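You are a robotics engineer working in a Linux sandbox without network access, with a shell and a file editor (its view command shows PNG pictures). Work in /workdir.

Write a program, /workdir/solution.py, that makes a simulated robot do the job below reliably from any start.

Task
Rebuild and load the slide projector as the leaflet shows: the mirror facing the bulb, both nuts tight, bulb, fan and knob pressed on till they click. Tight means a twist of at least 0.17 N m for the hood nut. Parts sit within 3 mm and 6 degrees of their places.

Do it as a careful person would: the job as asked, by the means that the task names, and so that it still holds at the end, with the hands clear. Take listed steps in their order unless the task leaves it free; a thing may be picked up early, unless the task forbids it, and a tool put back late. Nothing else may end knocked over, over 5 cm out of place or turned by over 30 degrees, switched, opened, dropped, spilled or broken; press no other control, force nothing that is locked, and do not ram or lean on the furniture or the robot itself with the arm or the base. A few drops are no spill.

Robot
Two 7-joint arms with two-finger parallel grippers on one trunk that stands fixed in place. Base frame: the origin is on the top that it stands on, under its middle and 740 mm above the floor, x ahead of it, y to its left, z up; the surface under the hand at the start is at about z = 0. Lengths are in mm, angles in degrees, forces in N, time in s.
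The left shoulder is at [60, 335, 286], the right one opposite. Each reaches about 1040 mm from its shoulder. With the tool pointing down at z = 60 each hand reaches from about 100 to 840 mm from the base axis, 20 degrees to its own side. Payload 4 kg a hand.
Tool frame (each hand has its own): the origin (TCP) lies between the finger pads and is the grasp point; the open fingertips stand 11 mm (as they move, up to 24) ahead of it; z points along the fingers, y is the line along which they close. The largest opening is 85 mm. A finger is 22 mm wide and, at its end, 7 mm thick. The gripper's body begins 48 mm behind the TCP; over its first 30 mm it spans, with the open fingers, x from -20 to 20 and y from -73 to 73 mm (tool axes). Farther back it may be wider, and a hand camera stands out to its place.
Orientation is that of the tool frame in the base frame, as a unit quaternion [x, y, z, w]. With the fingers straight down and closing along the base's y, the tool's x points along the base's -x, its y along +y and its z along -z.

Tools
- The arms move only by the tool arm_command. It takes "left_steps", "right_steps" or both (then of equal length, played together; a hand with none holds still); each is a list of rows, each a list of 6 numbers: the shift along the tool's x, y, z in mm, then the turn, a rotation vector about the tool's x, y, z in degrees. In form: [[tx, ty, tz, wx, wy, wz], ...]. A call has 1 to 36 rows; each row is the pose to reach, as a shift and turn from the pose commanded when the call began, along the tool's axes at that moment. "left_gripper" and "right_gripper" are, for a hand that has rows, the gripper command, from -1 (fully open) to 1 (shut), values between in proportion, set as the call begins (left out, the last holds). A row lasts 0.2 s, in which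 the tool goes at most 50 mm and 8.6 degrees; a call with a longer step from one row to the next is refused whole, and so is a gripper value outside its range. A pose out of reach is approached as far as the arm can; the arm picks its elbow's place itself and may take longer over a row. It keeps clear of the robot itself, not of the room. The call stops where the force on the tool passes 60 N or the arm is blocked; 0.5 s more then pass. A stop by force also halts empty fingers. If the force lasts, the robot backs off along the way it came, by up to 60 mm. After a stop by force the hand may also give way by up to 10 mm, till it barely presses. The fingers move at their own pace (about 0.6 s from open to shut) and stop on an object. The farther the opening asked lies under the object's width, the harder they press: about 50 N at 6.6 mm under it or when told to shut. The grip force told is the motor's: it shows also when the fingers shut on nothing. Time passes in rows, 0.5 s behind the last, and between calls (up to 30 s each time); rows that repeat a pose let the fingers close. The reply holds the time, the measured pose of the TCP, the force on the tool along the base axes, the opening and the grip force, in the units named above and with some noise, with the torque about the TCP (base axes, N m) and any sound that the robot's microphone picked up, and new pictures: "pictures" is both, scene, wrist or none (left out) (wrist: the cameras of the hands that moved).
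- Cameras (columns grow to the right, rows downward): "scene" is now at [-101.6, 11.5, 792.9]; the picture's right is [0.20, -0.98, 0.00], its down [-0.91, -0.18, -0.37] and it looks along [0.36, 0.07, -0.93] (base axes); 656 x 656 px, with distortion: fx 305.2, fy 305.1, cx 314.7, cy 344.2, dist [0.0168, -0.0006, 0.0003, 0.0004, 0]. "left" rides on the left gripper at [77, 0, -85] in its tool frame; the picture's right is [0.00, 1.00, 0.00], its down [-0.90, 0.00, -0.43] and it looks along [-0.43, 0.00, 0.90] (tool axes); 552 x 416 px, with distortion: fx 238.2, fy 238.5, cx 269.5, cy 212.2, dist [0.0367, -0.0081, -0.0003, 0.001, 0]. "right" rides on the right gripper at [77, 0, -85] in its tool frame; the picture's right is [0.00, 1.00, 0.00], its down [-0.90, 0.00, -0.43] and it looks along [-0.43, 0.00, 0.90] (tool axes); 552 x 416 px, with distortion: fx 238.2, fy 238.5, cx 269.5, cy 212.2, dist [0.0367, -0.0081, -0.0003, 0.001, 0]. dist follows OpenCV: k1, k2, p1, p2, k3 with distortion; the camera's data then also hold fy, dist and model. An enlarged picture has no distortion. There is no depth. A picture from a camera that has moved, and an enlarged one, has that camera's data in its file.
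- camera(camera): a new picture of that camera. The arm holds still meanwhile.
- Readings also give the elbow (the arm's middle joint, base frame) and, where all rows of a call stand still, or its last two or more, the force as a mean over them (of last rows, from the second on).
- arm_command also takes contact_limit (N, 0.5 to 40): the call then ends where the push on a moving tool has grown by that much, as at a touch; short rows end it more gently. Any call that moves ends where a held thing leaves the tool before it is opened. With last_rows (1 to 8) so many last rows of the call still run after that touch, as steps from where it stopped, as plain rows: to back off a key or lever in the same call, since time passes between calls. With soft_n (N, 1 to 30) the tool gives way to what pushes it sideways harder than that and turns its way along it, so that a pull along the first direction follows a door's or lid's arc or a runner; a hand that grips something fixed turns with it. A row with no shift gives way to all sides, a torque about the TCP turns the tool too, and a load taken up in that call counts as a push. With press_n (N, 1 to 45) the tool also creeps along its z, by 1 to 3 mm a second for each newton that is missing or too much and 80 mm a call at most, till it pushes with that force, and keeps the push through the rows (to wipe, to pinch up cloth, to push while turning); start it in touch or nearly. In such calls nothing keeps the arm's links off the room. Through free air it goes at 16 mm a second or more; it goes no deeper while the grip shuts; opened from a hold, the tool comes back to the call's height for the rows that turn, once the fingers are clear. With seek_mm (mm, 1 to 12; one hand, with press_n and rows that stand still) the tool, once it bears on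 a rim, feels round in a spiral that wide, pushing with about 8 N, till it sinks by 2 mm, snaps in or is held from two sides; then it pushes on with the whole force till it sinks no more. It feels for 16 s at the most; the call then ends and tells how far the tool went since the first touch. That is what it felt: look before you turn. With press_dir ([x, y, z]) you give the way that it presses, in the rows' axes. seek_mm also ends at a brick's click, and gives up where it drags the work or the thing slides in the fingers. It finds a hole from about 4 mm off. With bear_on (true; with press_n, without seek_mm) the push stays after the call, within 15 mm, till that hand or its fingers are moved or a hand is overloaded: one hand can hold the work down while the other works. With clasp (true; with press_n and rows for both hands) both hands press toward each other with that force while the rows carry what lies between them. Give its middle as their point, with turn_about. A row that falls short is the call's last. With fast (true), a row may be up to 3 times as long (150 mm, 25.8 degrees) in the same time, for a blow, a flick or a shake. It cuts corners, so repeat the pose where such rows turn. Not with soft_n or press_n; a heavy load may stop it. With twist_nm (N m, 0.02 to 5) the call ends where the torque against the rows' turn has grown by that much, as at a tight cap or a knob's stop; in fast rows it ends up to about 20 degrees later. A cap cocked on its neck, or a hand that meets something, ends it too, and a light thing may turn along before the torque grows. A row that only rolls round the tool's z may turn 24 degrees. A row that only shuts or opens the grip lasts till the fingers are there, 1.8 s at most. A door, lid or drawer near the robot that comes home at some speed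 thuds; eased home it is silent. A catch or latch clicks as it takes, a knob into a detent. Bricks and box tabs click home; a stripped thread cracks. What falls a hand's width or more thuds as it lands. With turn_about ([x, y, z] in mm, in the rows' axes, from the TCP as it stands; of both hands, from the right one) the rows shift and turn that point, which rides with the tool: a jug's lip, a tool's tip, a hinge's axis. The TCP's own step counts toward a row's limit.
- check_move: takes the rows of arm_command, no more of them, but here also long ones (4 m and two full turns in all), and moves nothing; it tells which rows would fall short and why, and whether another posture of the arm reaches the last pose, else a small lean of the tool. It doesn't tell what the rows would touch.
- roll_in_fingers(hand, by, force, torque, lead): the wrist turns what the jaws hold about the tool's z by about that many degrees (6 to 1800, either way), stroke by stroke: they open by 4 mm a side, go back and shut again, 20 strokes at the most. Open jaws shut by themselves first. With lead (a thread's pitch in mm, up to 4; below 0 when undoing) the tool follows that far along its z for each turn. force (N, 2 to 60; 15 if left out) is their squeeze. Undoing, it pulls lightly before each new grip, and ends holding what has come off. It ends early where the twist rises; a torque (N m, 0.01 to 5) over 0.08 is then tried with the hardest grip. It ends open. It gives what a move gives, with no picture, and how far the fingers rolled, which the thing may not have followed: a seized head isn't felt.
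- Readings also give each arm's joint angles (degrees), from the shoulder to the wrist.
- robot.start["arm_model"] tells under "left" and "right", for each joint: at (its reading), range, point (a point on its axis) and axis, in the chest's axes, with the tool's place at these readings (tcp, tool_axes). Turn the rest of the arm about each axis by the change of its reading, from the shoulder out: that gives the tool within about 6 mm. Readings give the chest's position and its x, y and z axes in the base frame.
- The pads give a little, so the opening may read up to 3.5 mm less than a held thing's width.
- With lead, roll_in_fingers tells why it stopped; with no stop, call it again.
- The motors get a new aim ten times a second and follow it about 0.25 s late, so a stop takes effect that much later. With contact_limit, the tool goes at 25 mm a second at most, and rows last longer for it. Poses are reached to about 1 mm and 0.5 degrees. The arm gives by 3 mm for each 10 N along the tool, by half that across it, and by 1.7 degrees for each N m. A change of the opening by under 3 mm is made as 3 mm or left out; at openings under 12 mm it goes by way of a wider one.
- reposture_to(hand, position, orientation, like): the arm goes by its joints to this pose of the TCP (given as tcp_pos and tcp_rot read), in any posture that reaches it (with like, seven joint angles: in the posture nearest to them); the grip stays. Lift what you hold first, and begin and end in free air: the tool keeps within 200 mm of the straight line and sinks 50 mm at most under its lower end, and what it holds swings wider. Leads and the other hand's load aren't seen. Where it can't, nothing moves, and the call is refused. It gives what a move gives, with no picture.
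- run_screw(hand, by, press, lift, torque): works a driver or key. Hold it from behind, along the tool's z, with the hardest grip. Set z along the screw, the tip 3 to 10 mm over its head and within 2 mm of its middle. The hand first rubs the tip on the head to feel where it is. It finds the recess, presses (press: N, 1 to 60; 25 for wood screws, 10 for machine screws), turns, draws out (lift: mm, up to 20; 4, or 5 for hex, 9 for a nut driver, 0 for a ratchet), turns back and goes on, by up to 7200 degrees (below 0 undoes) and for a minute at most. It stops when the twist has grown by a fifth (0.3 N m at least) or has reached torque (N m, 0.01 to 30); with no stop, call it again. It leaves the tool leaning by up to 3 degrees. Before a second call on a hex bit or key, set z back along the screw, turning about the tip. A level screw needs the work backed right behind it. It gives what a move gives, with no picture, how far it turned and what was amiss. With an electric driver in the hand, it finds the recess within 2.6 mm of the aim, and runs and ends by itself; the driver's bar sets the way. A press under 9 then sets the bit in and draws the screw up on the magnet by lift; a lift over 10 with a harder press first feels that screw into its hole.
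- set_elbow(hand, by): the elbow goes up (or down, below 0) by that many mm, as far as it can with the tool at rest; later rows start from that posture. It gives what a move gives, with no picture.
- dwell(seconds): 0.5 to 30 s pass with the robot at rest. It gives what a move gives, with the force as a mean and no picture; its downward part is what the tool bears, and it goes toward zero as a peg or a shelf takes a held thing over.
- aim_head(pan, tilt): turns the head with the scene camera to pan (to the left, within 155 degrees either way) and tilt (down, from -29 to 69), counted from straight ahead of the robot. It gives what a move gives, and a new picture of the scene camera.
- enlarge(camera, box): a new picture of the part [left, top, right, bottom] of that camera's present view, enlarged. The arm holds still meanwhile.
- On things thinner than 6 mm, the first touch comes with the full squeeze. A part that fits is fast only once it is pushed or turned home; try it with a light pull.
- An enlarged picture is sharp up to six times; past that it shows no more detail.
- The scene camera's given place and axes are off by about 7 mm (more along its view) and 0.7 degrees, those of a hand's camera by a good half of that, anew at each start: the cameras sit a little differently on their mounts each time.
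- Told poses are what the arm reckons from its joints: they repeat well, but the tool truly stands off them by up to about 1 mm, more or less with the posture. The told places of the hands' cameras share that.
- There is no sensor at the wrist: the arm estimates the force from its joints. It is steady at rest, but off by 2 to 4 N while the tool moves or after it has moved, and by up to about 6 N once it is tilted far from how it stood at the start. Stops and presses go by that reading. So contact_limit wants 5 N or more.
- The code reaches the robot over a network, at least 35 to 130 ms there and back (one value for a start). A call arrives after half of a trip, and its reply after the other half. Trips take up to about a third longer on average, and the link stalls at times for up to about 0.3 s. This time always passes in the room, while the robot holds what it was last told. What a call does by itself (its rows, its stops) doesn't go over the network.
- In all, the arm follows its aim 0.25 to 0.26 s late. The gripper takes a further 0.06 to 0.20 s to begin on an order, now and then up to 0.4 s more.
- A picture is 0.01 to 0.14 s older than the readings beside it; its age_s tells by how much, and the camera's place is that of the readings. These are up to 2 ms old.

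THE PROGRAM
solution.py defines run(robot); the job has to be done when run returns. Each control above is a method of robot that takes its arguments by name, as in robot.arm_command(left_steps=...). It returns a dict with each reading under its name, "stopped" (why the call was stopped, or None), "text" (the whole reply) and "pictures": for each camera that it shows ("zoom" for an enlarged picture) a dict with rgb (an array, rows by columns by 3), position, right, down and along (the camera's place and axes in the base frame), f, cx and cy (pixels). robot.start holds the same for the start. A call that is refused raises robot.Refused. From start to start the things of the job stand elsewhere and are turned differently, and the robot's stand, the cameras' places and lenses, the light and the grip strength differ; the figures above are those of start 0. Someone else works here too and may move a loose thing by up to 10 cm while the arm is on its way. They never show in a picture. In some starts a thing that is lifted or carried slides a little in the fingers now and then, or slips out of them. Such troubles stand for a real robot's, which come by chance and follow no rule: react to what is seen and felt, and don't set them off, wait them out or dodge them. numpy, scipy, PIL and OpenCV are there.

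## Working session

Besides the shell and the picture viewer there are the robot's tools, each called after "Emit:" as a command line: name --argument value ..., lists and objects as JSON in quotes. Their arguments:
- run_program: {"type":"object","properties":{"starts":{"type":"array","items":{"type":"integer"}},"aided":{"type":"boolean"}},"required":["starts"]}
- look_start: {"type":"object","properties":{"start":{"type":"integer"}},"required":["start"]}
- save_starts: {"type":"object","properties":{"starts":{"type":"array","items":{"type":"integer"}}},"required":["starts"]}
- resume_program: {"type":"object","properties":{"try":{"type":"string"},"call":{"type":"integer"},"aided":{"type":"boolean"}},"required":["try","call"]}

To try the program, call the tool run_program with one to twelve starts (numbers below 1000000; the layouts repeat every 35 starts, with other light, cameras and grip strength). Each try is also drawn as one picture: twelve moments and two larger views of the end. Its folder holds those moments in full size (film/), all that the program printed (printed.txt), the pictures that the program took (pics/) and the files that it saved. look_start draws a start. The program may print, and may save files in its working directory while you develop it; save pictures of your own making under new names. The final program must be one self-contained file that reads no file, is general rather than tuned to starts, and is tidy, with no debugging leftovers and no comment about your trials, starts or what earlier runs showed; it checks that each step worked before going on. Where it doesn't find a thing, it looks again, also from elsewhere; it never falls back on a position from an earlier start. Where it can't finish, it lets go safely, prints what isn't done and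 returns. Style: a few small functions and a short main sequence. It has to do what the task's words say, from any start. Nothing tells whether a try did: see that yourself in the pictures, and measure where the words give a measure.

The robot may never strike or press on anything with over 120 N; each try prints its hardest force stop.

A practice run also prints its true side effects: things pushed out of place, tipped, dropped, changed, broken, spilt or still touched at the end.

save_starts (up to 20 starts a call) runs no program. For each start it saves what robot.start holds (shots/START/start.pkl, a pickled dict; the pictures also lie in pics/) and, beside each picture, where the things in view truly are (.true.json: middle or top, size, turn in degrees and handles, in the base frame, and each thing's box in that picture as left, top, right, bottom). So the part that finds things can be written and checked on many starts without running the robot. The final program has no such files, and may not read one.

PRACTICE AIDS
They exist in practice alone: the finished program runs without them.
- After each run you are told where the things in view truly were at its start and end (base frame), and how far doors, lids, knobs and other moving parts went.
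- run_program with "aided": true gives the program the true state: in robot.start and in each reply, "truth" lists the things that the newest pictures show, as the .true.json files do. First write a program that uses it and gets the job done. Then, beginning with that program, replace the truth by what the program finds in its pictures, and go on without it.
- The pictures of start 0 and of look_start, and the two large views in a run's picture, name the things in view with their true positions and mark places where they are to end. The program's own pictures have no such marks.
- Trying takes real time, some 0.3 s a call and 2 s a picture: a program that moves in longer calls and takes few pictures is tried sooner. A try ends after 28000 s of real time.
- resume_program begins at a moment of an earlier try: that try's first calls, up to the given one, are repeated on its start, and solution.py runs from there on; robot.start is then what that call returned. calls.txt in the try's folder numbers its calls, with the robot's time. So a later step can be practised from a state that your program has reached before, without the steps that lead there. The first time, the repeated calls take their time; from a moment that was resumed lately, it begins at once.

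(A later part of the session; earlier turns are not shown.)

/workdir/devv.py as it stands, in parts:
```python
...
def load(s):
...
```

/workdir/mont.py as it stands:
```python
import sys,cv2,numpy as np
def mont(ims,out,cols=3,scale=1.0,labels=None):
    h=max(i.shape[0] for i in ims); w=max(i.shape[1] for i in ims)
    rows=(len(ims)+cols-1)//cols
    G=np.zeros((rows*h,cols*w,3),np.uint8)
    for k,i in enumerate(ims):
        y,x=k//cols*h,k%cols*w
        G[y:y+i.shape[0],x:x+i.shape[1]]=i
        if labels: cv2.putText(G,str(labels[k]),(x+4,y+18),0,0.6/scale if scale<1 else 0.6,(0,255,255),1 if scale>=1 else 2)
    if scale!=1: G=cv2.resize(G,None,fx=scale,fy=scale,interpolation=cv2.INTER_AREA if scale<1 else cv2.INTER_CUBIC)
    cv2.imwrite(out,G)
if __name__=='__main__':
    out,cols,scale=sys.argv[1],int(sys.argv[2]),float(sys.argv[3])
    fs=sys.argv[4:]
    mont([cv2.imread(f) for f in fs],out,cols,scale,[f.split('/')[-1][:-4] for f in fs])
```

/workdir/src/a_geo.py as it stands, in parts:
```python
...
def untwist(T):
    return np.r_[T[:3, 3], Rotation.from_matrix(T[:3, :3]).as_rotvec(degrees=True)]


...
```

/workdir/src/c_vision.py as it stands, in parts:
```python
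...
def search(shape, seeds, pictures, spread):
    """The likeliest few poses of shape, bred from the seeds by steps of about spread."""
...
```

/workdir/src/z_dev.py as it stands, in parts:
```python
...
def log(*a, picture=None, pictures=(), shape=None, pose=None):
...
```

```bash
cd /workdir; ./lg 023_start41 'checkpoint knob' | sed '/checkpoint lens/q' | cut -c1-170; echo ======; ./lg 023_start42 'checkpoint knob' | head -70 | cut -c1-170
```

```text
==== checkpoint knob call 447 cpu 200.35 
plan lens 6.31 2.01 right 13 0 
refit lens 1.41 [-0.64 0.45 0.84] [ 0. -0.02 0.12] [78]
trouble lens the fingers met something beside the lens ['lens'] 
locate lens 1.29 1.47 [ 245.3 -517. 22.3 2.9 -84.8 2.9] [79]
match lens 1.29 [ 245.3 -517. 22.3 2.9 -84.8 2.9] 
marks lens [0.] 
plan lens 9.13 4.24 right 3 0 
refit lens 1.26 [ 0.04 -0.28 1.05] [ 0.01 -0.1 -0.22] [80]
DROP lens 0.62 [ 303.3 -325.3 98.9 69.3 -69.7 70.1] 
trouble lens it slipped out of the fingers (practice) [] 
locate lens 1.24 17.92 [ 295.4 -337.7 71.7 -35.5 -144.9 90.7] [81]
match lens 1.24 [ 295.4 -337.7 71.7 -35.5 -144.9 90.7] 
marks lens [0.] 
plan lens 13.95 0.91 right 16 ('', array([450., 240., 23., 0., 85., 0.])) 
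refit lens 1.13 [-0.18 0.26 1.15] [ 0.18 -0.06 0.14] [82]
held lens 0.75 [ 0.47 -0.08 -0.3 0.36 0.55 -0.55] [83]
truth err(tool) [ 0.29 -0. 1.32] tilt 65 mine 85.76 
held lens 0.74 [-0. 0.08 0. 0.29 -0.07 -0.31] [84]
truth err(tool) [ 0.68 -0.52 0.77] tilt 66 mine 85.17 
gap lens 1.35 [-1.31 0.27 0.51] False 
locate lens 1.30 2.11 [451.3 241.6 22.7 -0.7 85.3 0.7] [85]
match lens 1.30 [451.3 241.6 22.7 -0.7 85.3 0.7] 
marks lens [0.] 
plan lens 4.38 0.23 left 4 0 
refit lens 1.34 [ 0.13 -1.04 0.11] [-0. -0.01 -0.1 ] [86]
held lens 1.01 [-0.37 0.53 0.03 0.13 0.09 0.1 ] [87]
truth err(tool) [-0.14 -0.57 0.18] tilt 62 mine 89.94 
there body 0.64 [-0.35 -1.46 0. 0.34] 
pin body 0.79 [-0.04 -0.51 -0.11 0.17] [88]
held lens 1.04 [-0.1 0.01 0.12 0.01 0.1 0.03] [89]
truth err(tool) [ 0.44 -0.99 -0.19] tilt 62 mine 89.83 
there body 0.78 [-0.44 -1.78 -0.16 0.03] 
pin body 0.85 [ 0. -0.01 -0. 0. ] [90]
gap lens 1.44 [0.2 1.33 1.44] False 
inspect lens 0.29 [ 0.44 -0.11 -0.07] [91]
truth err(tool) [ 3.61 -2.35 0.82] tilt 68 mine 90.01 
trouble lens the lens does not show in its place [] 
locate lens 0.94 4.81 [ 352.8 -134.6 63.7 85.3 -33.5 34.9] [92]
match lens 0.94 [ 352.8 -134.6 63.7 85.3 -33.5 34.9] 
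marks lens [0.] 
plan lens 5.80 1.66 left 4 0 
refit lens 0.88 [-1.25 -0.26 0.04] [0.05 0. 0.21] [93]
held lens 0.75 [-5.45 0.45 2.35 0.11 22.77 -0.6 ] [94]
truth err(tool) [-0.11 -1.08 0.36] tilt 69 mine 67.77 
there body 0.12 [ 2.09 -2.12 -0.14 -0.26] 
trouble lens the body is not where it was ['body'] 
locate body 1.19 18.15 [308.9 -14.2 -0.2 -0. 0. -87.7] [95]
match body 1.19 [308.9 -14.2 -0.2 -0. 0. -87.7] 
marks body [0.] 
locate lens 1.26 59.26 [ 354. -150.2 63.4 62.2 -82.7 84.9] [96]
match lens 1.26 [ 354. -150.2 63.4 62.2 -82.7 84.9] 
marks lens [0.] 
press 8 -0.13 0 
==== checkpoint lens call 580 cpu 256.63 
======
==== checkpoint knob call 320 cpu 130.88 
plan lens 4.49 0.27 left 4 0 
refit lens 1.34 [-0.9 0.17 -0.43] [ 0.01 -0. 1.6 ] [62]
trouble lens it slipped out of the fingers [] 
locate lens 1.17 55.98 [ 397.4 -134.9 22.9 61.5 68.4 -66.8] [63]
match lens 1.17 [ 397.4 -134.9 22.9 61.5 68.4 -66.8] 
marks lens [0.] 
plan lens 4.97 2.04 left 2 0 
refit lens 1.31 [-0.05 0.18 -0.14] [0. 0. 1.12] [64]
held lens 0.94 [ 0.82 0.06 0.6 -0.17 -0.48 -0.13] [65]
truth err(tool) [-0.2 0.23 0.37] tilt 11 mine 90.54 
there body 0.58 [-1.55 -1.43 -0.78 0.88] 
pin body 0.79 [-0.1 -0.29 0.1 0.3 ] [66]
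held lens 0.98 [-0.01 0. 0. -0.05 0.04 0.05] [67]
truth err(tool) [ 0.51 -0.36 -0.17] tilt 11 mine 89.99 
there body 0.70 [ 0.19 -0.31 -0.33 -0.04] 
pin body 0.72 [-0.04 -0.19 -0.07 0.04] [68]
gap lens 1.70 [-0.37 0.15 1.7 ] False 
inspect lens 0.38 [ 0.12 -0.07 -0.03] [69]
truth err(tool) [ 1.8 -3.73 -0.18] tilt 1 mine 90.01 
trouble lens the lens does not show in its place [] 
locate lens 0.95 3.95 [334.8 88.3 63.9 66.7 70.9 -66.7] [70]
match lens 0.95 [334.8 88.3 63.9 66.7 70.9 -66.7] 
marks lens [0.] 
plan lens 5.88 1.69 right 13 0 
refit lens 1.06 [-0.07 -0.37 0.61] [-0.01 -0. -1.25] [71]
DROP lens 0.88 [339.6 12.3 78. 68.2 69.5 -66.8] 
trouble lens it slipped out of the fingers (practice) [] 
locate lens 1.11 52.97 [ 333.9 73.8 63.9 3.3 124.8 -122.8] [72]
match lens 1.11 [ 333.9 73.8 63.9 3.3 124.8 -122.8] 
marks lens [0.] 
press 8 -7.99 0 
trouble lens the lens does not go home [] 
locate lens 0.76 8.39 [332.7 97.7 63.9 75. 58. -54.1] [73]
match lens 0.76 [332.7 97.7 63.9 75. 58. -54.1] 
locate lens 0.33 50.76 [ 328.3 136.9 38.1 45.7 -157.7 -28.8] [74]
match lens 0.33 [ 328.3 136.9 38.1 45.7 -157.7 -28.8] 
locate lens 0.35 8.19 [332.7 136.5 44. 155.4 -21.7 -29.3] [75]
match lens 0.35 [332.7 136.5 44. 155.4 -21.7 -29.3] 
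locate lens 0.63 inf [333.4 98.4 65.1 55. 91.1 -82.1] [76]
locate lens 0.63 56.68 [ 340.3 144.3 39.3 -21.7 -101.3 -118.5] [77]
match lens 0.63 [ 340.3 144.3 39.3 -21.7 -101.3 -118.5] 
marks lens [0.] 
plan lens inf inf left 0 0 
trouble lens the lens is out of reach [] 
locate lens 0.59 26.85 [336.5 136.4 65.1 -61. -81.4 -79.6] [78]
match lens 0.59 [336.5 136.4 65.1 -61. -81.4 -79.6] 
locate lens 0.30 52.29 [332.4 89.8 63.2 67.1 69.3 -68.2] [79]
match lens 0.30 [332.4 89.8 63.2 67.1 69.3 -68.2] 
locate lens 0.41 15.32 [335.6 85.6 45.1 16. -3.1 -36.9] [80]
match lens 0.41 [335.6 85.6 45.1 16. -3.1 -36.9] 
locate lens 0.78 19.50 [333.2 97.7 64.2 88.9 15.1 -12.7] [81]
match lens 0.78 [333.2 97.7 64.2 88.9 15.1 -12.7] 
marks lens [0.] 
plan lens inf inf left 0 0 
trouble lens the lens is out of reach [] 
locate lens 0.84 0.66 [332.8 97.5 63.6 70.5 -68.2 70.6] [82]
match lens 0.84 [332.8 97.5 63.6 70.5 -68.2 70.6] 
marks lens [0.] 
plan lens inf inf left 0 0 
trouble lens the lens is out of reach [] 
locate lens 0.84 0.30 [332.8 97.5 63.9 70.8 -68.5 70.7] [83]
match lens 0.84 [332.8 97.5 63.9 70.8 -68.5 70.7] 
marks lens [0.] 
plan lens inf inf left 0 0 
trouble lens the lens is out of reach [] 
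locate lens 0.82 0.32 [333.1 97.4 64.1 70.6 -68.3 70.9] [84]
match lens 0.82 [333.1 97.4 64.1 70.6 -68.3 70.9] 
marks lens [0.] 
plan lens inf inf left 0 0 
```

```bash
cd /workdir; cat > qs <<'E'
#!/usr/bin/env python3
# qs RUN_startK from to [hand]: posture lines
import sys,re
a,b=int(sys.argv[2]),int(sys.argv[3])
for l in open(f'/workdir/runs/{sys.argv[1]}/log.txt'):
    m=re.match(r'   #(\d+) t=\S+ (\w+) (left|right) (\d*).*-> (\[.*?\]) F(\[.*?\]) o(\S+) q(\[.*?\])(.*)',l)
    if m and a<=int(m[1])<=b and (len(sys.argv)<5 or m[3]==sys.argv[4]): print(m[1],m[2][:5],m[3][0],m[4],m[5],'o'+m[7],re.sub(' +',' ',m[8]),m[9][:40])
E
chmod +x qs; ./qs 023_start41 60 126 right; echo; ./qs 023_start41 590 621 left;  ./qs 023_start41 330 450 right | tail -12
```

```text
96 arm_c r 28 [453.4, 77.9, 124.1] o31.2 [-114 -51 -134 74 -36 69 22]  
97 set_e r  [453.4, 77.7, 124.6] o31.2 [-123 -46 -154 75 -20 64 12]  
99 arm_c r 5 [453.7, 76.2, 106.0] o31.2 [-121 -48 -151 76 -24 62 16]  
100 arm_c r 9 [454.0, 76.2, 50.1] o31.2 [-121 -52 -151 79 -28 55 18]  
101 arm_c r 7 [454.2, 77.0, 24.3] o31.2 [-122 -55 -153 79 -28 53 18]  
102 arm_c r 3 [454.3, 77.1, 24.5] o17.6 [-122 -55 -153 79 -28 53 18]  
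103 arm_c r 5 [454.3, 77.1, 55.3] o17.6 [-122 -52 -152 78 -27 57 17]  
104 arm_c r 36 [504.2, -152.0, 150.7] o17.6 [-135 -36 -138 95 -28 58 12]  
105 arm_c r 30 [544.0, -357.3, 70.8] o17.6 [-160 -47 -136 96 -40 54 9]  
106 set_e r  [544.1, -357.3, 71.3] o17.6 [-172 -42 -157 96 -22 47 -5]  
108 arm_c r 5 [545.7, -357.6, 45.2] o17.6 [-169 -46 -152 95 -28 48 -1]  
110 arm_c r 3 [546.3, -357.4, 37.6] o17.6 [-167 -48 -149 96 -32 47 3]  
111 arm_c r 12 [545.9, -358.3, 24.6] o17.6 [-162 -51 -140 96 -43 50 11]  ["stopped in row 11 (right hand): the f
112 arm_c r 3 [547.0, -358.6, 24.6] o25.3 [-162 -52 -140 96 -42 50 11]  
113 arm_c r 5 [546.8, -359.0, 54.5] o25.3 [-161 -49 -137 95 -40 53 10]  
114 set_e r  [546.9, -359.1, 54.6] o25.3 [-173 -44 -159 96 -21 45 -6]  
115 arm_c r 10 [500.1, -357.2, 179.7] o84.8 [-158 -31 -137 98 -24 61 25]  
117 arm_c r 16 [567.4, -395.2, 181.8] o84.8 [-175 -64 -107 61 -65 117 -12]  ['right hand out of reach, approached a
118 set_e r  [567.5, -395.1, 182.2] o84.8 [-175 -64 -107 61 -65 117 -12]  ['right hand out of reach, approached a
120 set_e r  [567.4, -395.1, 182.1] o84.8 [-175 -64 -107 61 -65 117 -12]  ['right hand out of reach, approached a
121 arm_c r 16 [528.7, -394.9, 182.8] o84.8 [-165 -52 -100 102 -74 97 -43]  
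122 set_e r  [528.7, -395.0, 182.8] o84.8 [-175 -37 -126 103 -62 76 -50]  ['right hand out of reach, approached a
124 set_e r  [528.7, -394.9, 182.7] o84.8 [-175 -37 -126 103 -62 76 -50]  ['right hand out of reach, approached a
125 arm_c r 10 [415.9, -505.7, 341.9] o84.8 [-165 -15 -105 97 -36 80 -20]  
126 arm_c r 8 [300.4, -600.4, 399.4] o84.8 [-175 -19 -101 81 -18 95 24]  

620 arm_c l 33 [332.3, 85.1, 245.0] o62.7 [175 -51 92 93 40 98 -13]  ['left hand out of reach, approached as
621 arm_c l 3 [332.1, 85.2, 245.8] o70.1 [176 -51 92 93 40 98 -13]  
437 arm_c r 5 [263.5, -126.0, 97.6] o27.5 [-117 -38 -150 109 -14 64 21]  
439 arm_c r 3 [263.8, -125.8, 87.7] o27.5 [-117 -38 -150 110 -15 62 22]  
440 arm_c r 15 [263.8, -125.4, 74.7] o27.5 [-118 -40 -151 110 -16 60 22]  ["stopped in row 10 (right hand): the f
441 arm_c r 3 [263.8, -125.3, 74.7] o35.2 [-118 -40 -151 110 -16 60 22]  
442 arm_c r 5 [263.6, -125.8, 104.9] o35.2 [-117 -37 -149 109 -14 65 21]  
443 arm_c r 9 [257.7, -133.1, 102.0] o0.0 [-115 -20 -150 133 -19 31 42]  
444 arm_c r 2 [256.9, -132.0, 101.8] o0.0 [-115 -20 -150 133 -19 31 42]  
445 arm_c r 17 [257.4, -132.7, 87.2] o0.0 [-117 -22 -151 134 -22 28 45]  ["stopped in row 12 (right hand): the f
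446 arm_c r 17 [257.1, -132.6, 86.0] o0.0 [-117 -22 -151 134 -23 28 45]  ['heard: snap', "stopped in row 7 (righ
447 arm_c r 5 [257.6, -132.1, 117.5] o0.0 [-112 -18 -146 131 -18 36 40]  
448 arm_c r 16 [230.5, -517.4, 136.6] o59.5 [-172 -24 -108 131 -27 46 86]  
449 set_e r  [230.7, -517.3, 136.6] o59.5 [-174 -23 -110 131 -25 45 84]  ['right hand out of reach, approached a
```

```bash
cd /workdir; for d in runs/022_* runs/023_*; do echo $d $(grep -A3 "^gap lens" $d/log.txt | grep -v "^   #" | tr '\n' ' ' | sed 's/  */ /g' | cut -c1-200) $(grep -A1 "^inspect lens" $d/log.txt | tr '\n' ' '| sed 's/  */ /g'); done; ./lg 023_start42 'pin body 0.72' v | head -12 | cut -c1-250
```

```text
runs/022_start35 gap lens -0.95 [ 0.46 -1.24 -0.95] False inspect lens 0.72 [-0.3 1.51 0.2 ] [90] truth err(tool) [-1.67 1.74 1.33] tilt 2 mine 90.00
runs/022_start36
runs/022_start37 gap lens 0.01 [0.63 0.56 0.01] False inspect lens 1.03 [-0.1 0.21 -0.4 ] [92] truth err(tool) [-0.25 0.87 0.59] tilt 1 mine 90.00
runs/022_start38 gap lens 0.25 [-0.02 -0.03 0.25] False inspect lens 0.91 [-0.15 0.47 -0.97] [78] truth err(tool) [0.22 0.27 0.98] tilt 0 mine 90.00
runs/023_start39
runs/023_start40 gap lens 0.28 [ 0.24 -0.27 0.28] False inspect lens 0.87 [-0.82 -0.72 -0.51] [90] truth err(tool) [ 2.31 -0.75 1.3 ] tilt 2 mine 90.00
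runs/023_start41 gap lens 1.35 [-1.31 0.27 0.51] False -- gap lens 1.44 [0.2 1.33 1.44] False inspect lens 0.29 [ 0.44 -0.11 -0.07] [91] truth err(tool) [ 3.61 -2.35 0.82] tilt 68 mine 90.01
runs/023_start42 gap lens 1.70 [-0.37 0.15 1.7 ] False inspect lens 0.38 [ 0.12 -0.07 -0.03] [69] truth err(tool) [ 1.8 -3.73 -0.18] tilt 1 mine 90.01
runs/023_start43 gap lens 0.15 [0.1 0.27 0.15] False inspect lens 0.99 [-0.58 -0.46 -0.46] [69] truth err(tool) [-1.53 -0.29 1.41] tilt 1 mine 90.00
runs/023_start44 gap lens -0.07 [-0.04 -0.07 -0.07] False inspect lens 1.12 [ 0.15 0.45 -0.22] [77] truth err(tool) [-0.04 0.15 0.54] tilt 1 mine 90.00
pin body 0.72 [-0.04 0.01 0.07 0.01] [34]
 #195 t=471.6 left 9 [-0.8 0.2 57.1 0.4 0.1 -0.1] {'contact_limit': 10} -> [327.8, 161.2, 135.7] F[0.4, -0.4, 2.3] o6.0 q[ 38 16 7 125 -3 39 -32] 
held front condenser 1.08 [ 0.12 0.02 -0.27 0.02 -0.11 -0.03] [35]
truth err(tool) [ 0.32 0.48 -0.92] tilt 0 mine 0.31 
there body 0.65 [ 0.26 -0.37 -0.82 -0. ] 
pin body 0.71 [-0.03 0. 0.04 0.02] [36]
 #197 t=474.0 left 3 [-0.2 0.9 9.9 -0.1 -0.3 -0.1] {'contact_limit': 10} -> [327.6, 160.3, 126.0] F[-0.6, -1.1, 2.0] o6.0 q[ 38 18 7 125 -3 38 -31] 
 #198 t=477.9 left 20 [ 0.3 0.1 36.2 -0. 0.2 -0.1] {'contact_limit': 12} -> [327.9, 160.4, 101.7] F[-0.8, -1.0, 2.8] o6.0 q[ 37 21 6 127 -4 32 -30] ["stopped in row 17 (left hand): TOUCH"]
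gap front condenser -0.14 [-0.06 0.11 -0.14] False 
 #199 t=479.3 left 3 [0. 0. 0. 0. 0. 0.] {'left_gripper': 0.69} -> [327.9, 160.4, 101.7] F[-1.3, -1.5, 2.4] o12.8 q[ 37 21 6 127 -4 32 -31] 
 #200 t=480.9 left 5 [ -0.2 -0.1 -30. 0. 0. 0. ] -> [327.7, 160.5, 131.5] F[-0.4, -1.6, 1.7] o12.8 q[ 38 17 7 125 -3 39 -32] 
 #201 t=482.9 left 6 [ -0.2 -0.2 -40. -0. 0. 0. ] -> [328.1, 160.3, 171.6] F[1.1, -1.0, 2.3] o12.8 q[ 38 12 7 121 -2 47 -33] 
```

```bash
cd /workdir; ./qs 023_start41 1 96 right | cut -c1-90; ./lg 023_start42 'held lens 0.94' v | head -16 | cut -c1-250
```

```text
2 repos r  [299.8, -600.1, 400.2] o85.1 [-47 6 3 83 0 91 1]  
15 arm_c r 10 [354.1, -484.3, 402.4] o85.1 [-30 3 -7 86 5 91 -46]  
16 arm_c r 9 [402.9, -373.7, 403.2] o85.1 [-15 4 -17 85 10 91 -92]  
19 arm_c r 17 [366.8, 20.9, 406.0] o85.1 [ 37 30 -32 52 20 109 -152]  
22 arm_c r 10 [332.9, -96.3, 404.9] o85.1 [ 13 14 -43 77 14 98 -102]  
23 arm_c r 10 [271.6, -203.5, 404.1] o85.1 [ -2 -17 -26 101 -3 86 -23]  
26 arm_c r 9 [284.2, -92.5, 391.6] o85.1 [ 3 3 -53 90 10 88 -81]  
27 arm_c r 8 [252.5, 36.9, 351.9] o85.1 [ 37 24 -50 78 25 94 -135]  
29 arm_c r 10 [296.0, -16.5, 220.1] o85.1 [ 8 24 -51 104 11 58 -112]  
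31 arm_c r 10 [263.4, -75.0, 241.6] o85.1 [-28 7 -79 120 4 48 -58]  
32 arm_c r 16 [220.9, -143.1, 252.3] o85.1 [ -65 32 -142 139 41 51 -49]  
33 set_e r  [221.0, -143.2, 252.1] o85.1 [-100 25 -156 139 19 40 -17]  
35 arm_c r 7 [277.7, -73.3, 213.6] o85.1 [ -99 -14 -138 113 -11 58 17]  
37 arm_c r 8 [304.5, -70.9, 212.8] o85.1 [-110 -17 -144 109 -14 60 50]  
38 arm_c r 8 [344.8, -69.5, 207.5] o85.1 [-122 -21 -148 103 -18 64 98]  
39 arm_c r 8 [381.0, -72.4, 201.5] o85.1 [-129 -26 -149 98 -23 68 139]  
41 arm_c r 11 [297.4, -25.0, 366.0] o85.1 [ -98 -11 -148 85 4 84 99]  
43 arm_c r 17 [389.1, -302.3, 388.8] o85.1 [-118 -5 -119 89 0 87 57]  
44 arm_c r 18 [301.0, -600.0, 401.0] o85.1 [-174 -20 -98 81 -19 96 26]  
96 arm_c r 28 [453.4, 77.9, 124.1] o31.2 [-114 -51 -134 74 -36 69 22]  
held lens 0.94 [ 0.82 0.06 0.6 -0.17 -0.48 -0.13] [65]
truth err(tool) [-0.2 0.23 0.37] tilt 11 mine 90.54 
there body 0.58 [-1.55 -1.43 -0.78 0.88] 
pin body 0.79 [-0.1 -0.29 0.1 0.3 ] [66]
 #350 t=1179.7 left 8 [18.1 -1.3 46.4 -0.3 0.5 -0.8] {'contact_limit': 10} -> [334.9, 11.0, 90.0] F[-0.3, -2.6, -1.4] o46.4 q[ 47 47 -19 87 25 73 12] 
held lens 0.98 [-0.01 0. 0. -0.05 0.04 0.05] [67]
truth err(tool) [ 0.51 -0.36 -0.17] tilt 11 mine 89.99 
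there body 0.70 [ 0.19 -0.31 -0.33 -0.04] 
pin body 0.72 [-0.04 -0.19 -0.07 0.04] [68]
 #352 t=1181.8 left 3 [ 3.9 -0.1 8.6 -0.2 -0. -0.4] {'contact_limit': 10} -> [335.0, 11.5, 80.5] F[0.1, -3.0, -1.3] o46.4 q[ 47 48 -19 88 25 72 12] 
 #353 t=1187.8 left 29 [-50.6 -0.2 23. 0.1 -0. 0. ] {'contact_limit': 8} -> [332.9, 57.3, 80.9] F[-0.5, -3.6, -2.6] o46.4 q[ 44 44 -18 96 26 67 12] ["stopped in row 27 (left hand): TOUCH"]
gap lens 1.70 [-0.37 0.15 1.7 ] False 
 #354 t=1189.2 left 3 [0. 0. 0. 0. 0. 0.] {'left_gripper': -0.26} -> [332.9, 57.3, 80.8] F[-0.3, -3.6, -0.9] o54.4 q[ 43 44 -18 96 26 67 12] 
 #355 t=1190.8 left 5 [-12.4 -0. -27.3 -0. 0. -0. ] -> [333.1, 57.2, 111.0] F[0.0, -3.4, 0.0] o54.4 q[ 43 41 -19 95 24 71 13] 
 #356 t=1192.5 left 5 [-16.5 0. -36.4 -0. -0. -0. ] -> [332.4, 56.6, 151.4] F[0.7, -2.4, -0.8] o54.4 q[ 42 37 -20 93 23 76 16] 
inspect lens 0.38 [ 0.12 -0.07 -0.03] [69]
```

```bash
cd /workdir; ./dm 023_start42 2 .8 67 68 69; cat > t30.py <<'E'
import sys,glob,pickle,numpy as np
from devv import *
for d in sys.argv[1:]:
    run,*ns=d.split(',')
    for n in ns:
        f=glob.glob(f'runs/{run}/dbg/{int(n):03d}_*.pkl')[0]; D=pickle.load(open(f,'rb'))
        tr={t['name']:t for t in D['truth']}
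        b=[t for k,t in tr.items() if 'body' in k or k=='slide projector']
        print(f.split('/')[-1], 'mine body',untwist(D['state']['things']['body'][1]).round(1), [(k,t['centre'],t.get('yaw')) for k,t in tr.items() if 'body' in k or 'lens' in k and 'cradle' not in k or k=='slide projector'])
E
python3 t30.py 023_start42,60,66,68,69,70,71 023_start41,77,88,90,91
```

```text
060_held_knob.pkl mine body [288.8 186.    0.5   0.    0.  -88.5] [('projector body', [287.0, 187.0, 58.0], -88.0), ('condenser lens', [327.0, 208.0, 63.0], 92.0), ('projection lens', [427.0, -194.0, 23.0], -78.0)]
066_pin_body.pkl mine body [287.2 187.8  -0.8   0.    0.  -87.6] [('projector body', [287.0, 187.0, 58.0], -88.0), ('condenser lens', [327.0, 208.0, 63.0], 92.0), ('projection lens', [333.0, 39.0, 124.0], -88.0)]
068_pin_body.pkl mine body [286.6 187.7  -0.3   0.    0.  -87.3] [('projector body', [287.0, 187.0, 58.0], -88.0), ('condenser lens', [327.0, 208.0, 63.0], 92.0), ('projection lens', [334.0, 41.0, 74.0], -88.0)]
069_inspect_lens.pkl mine body [286.4 187.7  -0.4   0.    0.  -87.3] [('projector body', [289.0, 188.0, 58.0], -87.0), ('condenser lens', [328.0, 210.0, 63.0], 93.0), ('projection lens', [335.0, 88.0, 64.0], -87.0)]
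070_locate_lens.pkl mine body [286.4 187.7  -0.4   0.    0.  -87.3] [('projector body', [289.0, 188.0, 58.0], -87.0), ('condenser lens', [328.0, 210.0, 63.0], 93.0), ('projection lens', [335.0, 88.0, 64.0], -87.0)]
071_refit_lens.pkl mine body [286.4 187.7  -0.4   0.    0.  -87.3] [('projector body', [289.0, 188.0, 58.0], -87.0), ('condenser lens', [328.0, 210.0, 63.0], 93.0), ('projection lens', [335.0, 88.0, 64.0], -87.0)]
077_pin_body.pkl mine body [311.1 -32.5   0.6   0.    0.  -89.2] [('projector body', [311.0, -32.0, 58.0], -90.0), ('condenser lens', [351.0, -12.0, 63.0], -90.0), ('projection lens', [245.0, -517.0, 23.0], -177.0)]
088_pin_body.pkl mine body [309.9 -32.5   0.    0.    0.  -89.1] [('projector body', [312.0, -32.0, 58.0], -90.0), ('condenser lens', [351.0, -12.0, 63.0], -90.0), ('projection lens', [353.0, -179.0, 124.0], -90.0)]
090_pin_body.pkl mine body [307.6 -32.   -0.2   0.    0.  -88.9] [('projector body', [312.0, -32.0, 58.0], -90.0), ('condenser lens', [351.0, -12.0, 63.0], -90.0), ('projection lens', [353.0, -180.0, 75.0], -90.0)]
091_inspect_lens.pkl mine body [307.6 -32.   -0.2   0.    0.  -88.9] [('projector body', [312.0, -32.0, 58.0], -90.0), ('condenser lens', [351.0, -12.0, 63.0], -90.0), ('projection lens', [352.0, -135.0, 64.0], -90.0)]
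```

```bash
cd /workdir; python3 mont.py tmp/m.jpg 2 .9 runs/023_start41/dbg/088_*.jpg runs/023_start41/dbg/090_*.jpg runs/023_start42/dbg/068_*.jpg runs/023_start42/dbg/069_*.jpg
```

```text
(no output)
```

View /workdir/tmp/m.jpg

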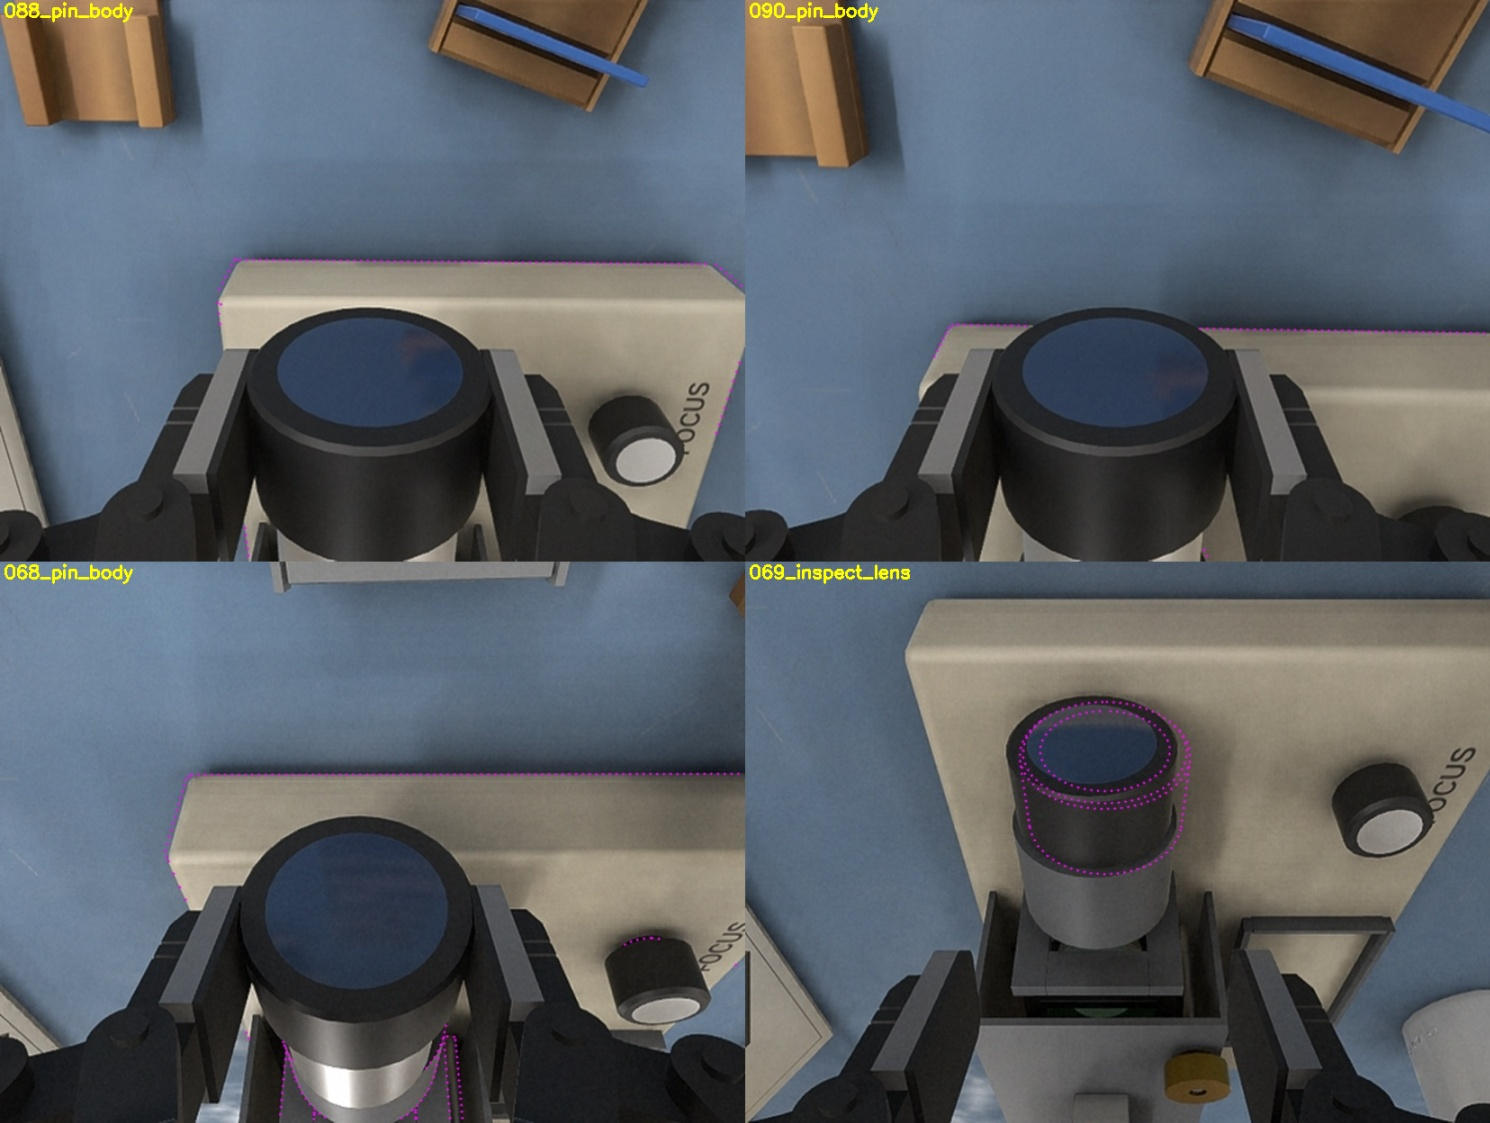

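```bash
cd /workdir; ./lg 023_start41 'checkpoint green' | sed '/checkpoint red/q' | grep -v "^match\|^marks" | cut -c1-130; echo ======; ./lg 023_start40 'checkpoint white' | sed '/checkpoint blue/q' | grep -v "^match\|^marks"| cut -c1-130; echo =====;  ./lg 023_start40 'checkpoint lens' | sed '/checkpoint white/q' | grep -v "^match\|^marks"| cut -c1-130
```

```text
==== checkpoint green_slide call 700 cpu 303.40 
plan red slide 5.81 2.82 right 11 0 
refit slide rack 1.25 [-0.41 0.01 0.5 ] [-0.01 -0.01 -0.39] [129]
held red slide 0.95 [ 0.27 -0.09 0.17 0.3 -0.15 -0.42] [130]
truth err(tool) [0.58 0.68 0.22] tilt 1 mine 0.55 
there body 0.61 [ 0.03 1.07 0.64 -0.47] 
pin magazine 0.67 [-0.71 0.81 0.42 -0. ] [131]
held red slide 0.87 [ 4.2 -0.2 0.42 -0.24 -12.8 0.38] [132]
truth err(tool) [ 6.45 0.21 -2.26] tilt 0 mine 12.88 
there body 0.64 [-0.02 0.15 1.25 0.1 ] 
pin magazine 0.75 [-0.92 -0.12 0.02 0. ] [133]
gap red slide 11.26 [ 2.91 -3.48 11.26] False 
press 16 14.20 0 
press 30 13.20 0 
press 40 13.10 0 
trouble red slide the red slide does not go home [] 
locate red slide 0.81 5.73 [253.9 -7. 78. 26.3 -25.3 -85.7] [134]
plan red slide 5.75 2.18 right 11 0 
refit red slide 0.87 [-0.66 0.19 0.03] [-0.02 0.01 -0.1 ] [135]
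held red slide 1.02 [-0.26 -0.12 -0.24 0.16 0. -0.19] [136]
truth err(tool) [ 1.07 0.05 -1.02] tilt 0 mine 0.16 
there body 0.55 [0.75 0.09 0.59 0.34] 
pin magazine 0.67 [-0.86 0.23 0.61 -0.28] [137]
held red slide 1.02 [ 0.05 -0.15 -0.13 -0.09 -0. 0.19] [138]
truth err(tool) [ 0.52 -0.65 0.33] tilt 0 mine 0.06 
there body 0.61 [-0.08 -0.7 0.33 0.01] 
pin magazine 0.64 [-0.82 0.14 1.07 -0.35] [139]
gap red slide -1.41 [ 0.07 -0.18 -1.41] False 
inspect red slide 0.83 [-0.02 -0.24 -0. ] [140]
truth err(tool) [ 1.23 -0.51 1.01] tilt 0 mine 0.03 
==== checkpoint red_slide call 751 cpu 322.44 
======
==== checkpoint white_slide call 654 cpu 301.78 
plan blue slide 2.49 0.80 left 0 0 
refit slide rack 1.14 [1.94 1.47 0.04] [ 0. 0. -0.13] [117]
DROP blue slide 0.75 [271. 48.6 160.8 -0.1 -0.4 175.7] 
trouble blue slide it slipped out of the fingers (practice) [] 
locate blue slide 0.48 343.72 [ 159.6 -255.2 30.8 0.5 -0. 97.4] [118]
locate blue slide 0.42 31.45 [ 164.5 -286.3 30.5 0.1 0.3 97.5] [119]
locate blue slide 0.43 0.56 [ 164.4 -286. 30.9 0. 0.3 97.6] [120]
locate blue slide 0.87 inf [ 277.4 111.9 77.5 -7.9 -161.3 77.5] [121]
locate blue slide 0.78 0.64 [ 277.2 111.6 78. -7.3 -159.6 81.1] [122]
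plan blue slide 9.80 2.91 left 13 0 
refit blue slide 0.98 [0.64 1.8 0. ] [-0. -0.01 0.25] [123]
held blue slide 1.03 [-2.77 -0.03 0.03 -0.21 5.94 0.26] [124]
truth err(tool) [-1.32 -0.05 1.05] tilt 1 mine 6.02 
there body 0.68 [-1.14 -0.6 1.04 -0.2 ] 
pin magazine 0.72 [ 0.75 -0.24 -0.03 -0.25] [125]
held blue slide 0.98 [ 6.05 0.05 2.21 -0.01 -13.02 0.08] [126]
truth err(tool) [ 2.52 -0.4 -4.43] tilt 5 mine 12.78 
there body 0.71 [-0.04 -0.97 0.38 -0.08] 
pin magazine 0.65 [ 0.77 0.38 0.4 -0.05] [127]
gap blue slide 13.04 [ 2.08 5.77 13.04] False 
held blue slide 0.98 [ 2.01 0.31 0.02 0.59 -5.71 -0.67] [128]
truth err(tool) [ 6.77 -0.62 -7.17] tilt 12 mine 5.59 
there body 0.66 [0.33 0.63 0.79 0.02] 
pin magazine 0.67 [0.72 0.14 0.29 0.23] [129]
gap blue slide 13.17 [-0.01 0.09 13.17] False 
press 16 18.33 0 
press 30 14.23 0 
press 40 14.33 0 
trouble blue slide the blue slide does not go home [] 
locate blue slide 0.93 6.34 [312. 104.3 79. -0. 60.9 164.6] [130]
plan blue slide 8.43 2.98 left 11 0 
refit blue slide 1.00 [-0.06 0.14 -0. ] [ 0. -0. -0.01] [131]
held blue slide 1.01 [-0.09 0.13 0.05 0.41 0.08 -0.09] [132]
truth err(tool) [ 0.04 0.54 -0.01] tilt 1 mine 0.23 
there body 0.63 [ 0.19 -0.56 0.64 -0.02] 
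pin magazine 0.63 [0.72 0.04 0.38 0.2 ] [133]
held blue slide 1.02 [-0.03 -0.08 0.03 -0.2 -0.07 0.15] [134]
truth err(tool) [ 0.55 -0.56 -0.46] tilt 0 mine 0.33 
there body 0.58 [ 0.37 -0.2 0.69 -0.17] 
pin magazine 0.65 [0.72 1.05 0.31 0.32] [135]
gap blue slide -0.91 [-0.69 -0.4 -0.91] False 
inspect blue slide 1.11 [ 0.4 -0.09 -0.03] [136]
truth err(tool) [-0.46 0.22 1.3 ] tilt 0 mine 0.01 
==== checkpoint blue_slide call 778 cpu 344.76 
=====
==== checkpoint lens call 499 cpu 215.31 
plan magazine 4.45 0.24 left 0 0 
refit magazine 0.94 [-0.25 2.12 -0.85] [-0.03 0.02 -0.19] [91]
trouble magazine the fingers met something beside the magazine ['magazine'] 
locate magazine 1.33 67.97 [ 337.1 -168.3 0.8 0. 0. 65.1] [92]
plan magazine 4.78 0.45 right 0 0 
refit magazine 1.18 [-1.4 -3.04 -1.94] [ 0.06 -0.02 0.72] [93]
held magazine 0.76 [-0.22 -0.05 0.6 0.47 -1.11 0.01] [94]
truth err(tool) [ 3.25 -0.62 -2.57] tilt 0 mine 1.14 
there body 0.29 [ 1.28 4.4 0.56 -0.09] 
pin body 0.60 [-0.03 0.06 -0.04 0.04] [95]
held magazine 0.77 [-0.01 0.03 0.04 0.1 -0.05 0.02] [96]
truth err(tool) [ 3.48 -1.3 -1.96] tilt 1 mine 0.40 
there body 0.51 [ 0.67 0.01 0.34 -0.15] 
pin body 0.55 [-0.1 0.12 -0.02 0.09] [97]
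gap magazine 3.01 [-0.4 -1.16 3.01] False 
inspect magazine 0.79 [-0.07 0.03 -0.7 ] [98]
truth err(tool) [ 3.66 -2.92 -3.71] tilt 4 mine 0.01 
==== checkpoint magazine call 536 cpu 236.52 
plan white slide 5.00 3.57 right 11 0 
refit slide rack 1.23 [-1.94 2.87 0.21] [ 0.08 -0.04 0.7 ] [99]
trouble white slide it slipped out of the fingers [] 
locate white slide 0.97 14.27 [ 153.8 -224.1 31.1 -0.4 0.7 97. ] [100]
plan white slide inf inf left 0 0 
trouble white slide the white slide is out of reach [] 
locate white slide 1.04 1.14 [ 154.8 -224.2 31.3 -0.7 0.7 97.1] [101]
plan white slide 54.80 13.88 right 36 ('', array([ 530., -270., 2., -91., 52., 91.])) 
refit white slide 0.90 [1.49 0.24 0.47] [0.01 0.01 0.25] [102]
trouble white slide it slipped out of the fingers [] 
locate white slide 1.41 139.68 [ 289.1 -231.5 1.3 55.3 77.1 -55.3] [103]
locate white slide 1.45 1.91 [ 287.8 -232.4 2.8 82.9 -61.4 83.3] [104]
plan white slide 26.57 4.67 left 31 ('', array([450., -70., 2., 91., 52., -91.])) 
refit white slide 1.43 [1.05 0.89 0.09] [-0.02 0.04 -0.8 ] [105]
trouble white slide the white slide is not in the fingers ['white slide'] 
locate white slide 1.44 14.61 [ 282.6 -218.3 2.1 82.7 -59.9 84.4] [106]
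plan white slide 27.55 4.91 left 48 ('', array([ 530., -270., 2., 47., 81., -47.])) 
refit white slide 1.42 [ 0.99 1.26 -0.12] [ 0. 0. -0.69] [107]
held white slide 1.12 [ 1. -0.22 -0.3 0.27 -1.47 -0.86] [108]
truth err(tool) [-0.66 0.28 0.51] tilt 90 mine 91.40 
held white slide 1.20 [-0.2 -0.12 -0.01 -0.23 0.56 -0.19] [109]
truth err(tool) [-0.62 -0.16 0.59] tilt 89 mine 89.70 
gap white slide 1.73 [-1.73 0.48 0.61] False 
locate white slide 1.33 1.21 [ 529.3 -270.8 2.1 46.5 82.2 -46.1] [110]
plan white slide 17.16 13.70 right 34 0 
refit white slide 1.38 [ 1.24 0.5 -1.21] [-0.06 -0.04 0.03] [111]
held white slide 1.00 [ 2.49 0.56 0.67 -0.27 -2.72 -0.95] [112]
truth err(tool) [ 0.64 -2.29 0.48] tilt 1 mine 2.79 
there body 0.45 [ 0.67 -0.34 -0.14 -0.57] 
pin magazine 0.36 [-0.39 0.44 -0.15 0.07] [113]
held white slide 1.10 [ 0.5 0.05 -0.27 0.16 -0.6 -0.19] [114]
truth err(tool) [ 0.7 -1.52 0.66] tilt 2 mine 0.90 
there body 0.36 [-0.02 -0.41 0.94 0.07] 
pin magazine 0.36 [0.69 0.56 0.35 0.05] [115]
gap white slide -0.03 [-0.76 -0.31 -0.03] False 
inspect white slide 1.07 [ 0.83 -0.12 -0.86] [116]
truth err(tool) [ 1.87 -2.22 0.49] tilt 0 mine 0.01 
==== checkpoint white_slide call 654 cpu 301.78 
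```

```bash
cd /workdir; cat > errs <<'E'
#!/usr/bin/env python3
# errs RUN.. : held errors per part
import sys,re,glob,collections,numpy as np
D=collections.defaultdict(list); big=[]
for pat in sys.argv[1:]:
  for d in sorted(glob.glob(f'/workdir/runs/{pat}*')):
    prev=None
    for l in open(d+'/log.txt'):
        if l.startswith(('held','inspect')): prev=l
        elif l.startswith('truth') and prev:
            e=np.array(re.search(r'\[(.*?)\]',l)[1].split(),float); w=prev.split(); k=w[0]+' '+(w[2] if w[2] in('slide','nut','condenser') else w[1])
            D[k].append(e)
            if np.linalg.norm(e)>2.8: big.append((d.split('/')[-1],k,re.findall(r'\[(\d+)\]',prev)[-1],e.tolist(),re.search(r' (-?\d+\.\d\d) ',prev)[1]))
            prev=None
for k,v in sorted(D.items()): v=np.array(v); print(f'{k:20s} n={len(v):3d} median',np.median(v,0).round(1),'p80',np.percentile(np.linalg.norm(v,axis=1),80).round(1),'max',np.linalg.norm(v,axis=1).max().round(1))
for b in big: print(*b)
E
chmod +x errs; ./errs 022 023; python3 mont.py tmp/m.jpg 2 .9 runs/023_start41/dbg/132_*.jpg runs/023_start40/dbg/126_*.jpg runs/023_start40/dbg/096_*.jpg runs/023_start40/dbg/098_*.jpg
```

```text
held bulb            n= 34 median [-0.7  0.3 -0.7] p80 2.5 max 3.4
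held condenser       n= 53 median [ 0.5 -0.1 -0.9] p80 1.9 max 216.7
held fan             n= 20 median [ 0.2  0.1 -0.2] p80 1.6 max 2.9
held heat            n= 20 median [ 0.2  0.2 -0. ] p80 1.7 max 2.0
held hood            n= 81 median [ 0.  -0.4  0.6] p80 1.5 max 2.1
held knob            n=  6 median [-0.2  0.6 -0.4] p80 1.4 max 1.5
held lens            n= 19 median [-0.1  0.1  0.2] p80 1.4 max 2.0
held magazine        n= 14 median [ 1.   0.1 -1.4] p80 2.9 max 4.2
held mirror          n= 28 median [ 0.5  0.  -0.6] p80 1.6 max 2.6
held slide           n= 93 median [ 0.1 -0.2 -0.1] p80 1.7 max 9.9
inspect condenser    n= 23 median [0.4 0.1 0.1] p80 1.4 max 11.0
inspect heat         n=  8 median [0.2 0.3 0.3] p80 1.1 max 1.6
inspect hood         n=  9 median [ 0.4 -0.   0.1] p80 1.1 max 1.5
inspect lens         n=  8 median [ 0.1 -0.1  0.9] p80 3.6 max 4.4
inspect magazine     n=  7 median [ 0.8 -1.5 -0.2] p80 3.6 max 6.0
inspect mirror       n= 10 median [0.2 0.1 0. ] p80 1.1 max 1.3
inspect slide        n= 42 median [ 0.7 -0.2  0.4] p80 1.8 max 3.3
022_start35 held bulb 9 [-1.87, -0.23, -2.15] 0.71
022_start35 held bulb 11 [-1.89, -0.75, -2.71] 0.64
022_start35 inspect condenser 34 [8.35, -6.99, -1.61] -0.18
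022_start35 inspect slide 113 [2.59, -1.49, 0.17] 0.42
022_start35 inspect slide 122 [2.5, -1.51, 0.17] 0.43
022_start36 held bulb 17 [-2.89, 0.52, -1.04] 0.70
022_start36 held condenser 38 [21.16, -195.98, 90.02] 1.09
022_start36 held condenser 40 [21.17, -194.92, 67.31] 1.11
022_start37 held bulb 13 [-2.57, 0.86, -1.17] 0.61
022_start38 held bulb 15 [-2.14, -0.05, -2.38] 0.66
023_start40 held fan 8 [2.67, -1.16, -0.11] 0.88
023_start40 held condenser 40 [1.95, -2.3, -1.36] 1.13
023_start40 held condenser 41 [1.94, -2.48, -1.85] 1.15
023_start40 held magazine 94 [3.25, -0.62, -2.57] 0.76
023_start40 held magazine 96 [3.48, -1.3, -1.96] 0.77
023_start40 inspect magazine 98 [3.66, -2.92, -3.71] 0.79
023_start40 inspect slide 116 [1.87, -2.22, 0.49] 1.07
023_start40 held slide 126 [2.52, -0.4, -4.43] 0.98
023_start40 held slide 128 [6.77, -0.62, -7.17] 0.98
023_start41 inspect lens 91 [3.61, -2.35, 0.82] 0.29
023_start41 held magazine 100 [2.38, -0.05, -2.19] 0.81
023_start41 inspect magazine 102 [0.86, -3.32, 0.07] 0.78
023_start41 inspect slide 108 [-1.16, 0.43, 3.08] 1.13
023_start41 held slide 132 [6.45, 0.21, -2.26] 0.87
023_start41 inspect slide 147 [0.71, -0.87, 2.99] 1.03
023_start42 inspect lens 69 [1.8, -3.73, -0.18] 0.38
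023_start43 inspect magazine 75 [-1.43, -3.05, -1.29] 1.02
023_start44 held bulb 19 [1.95, 0.38, -2.07] 0.83
```

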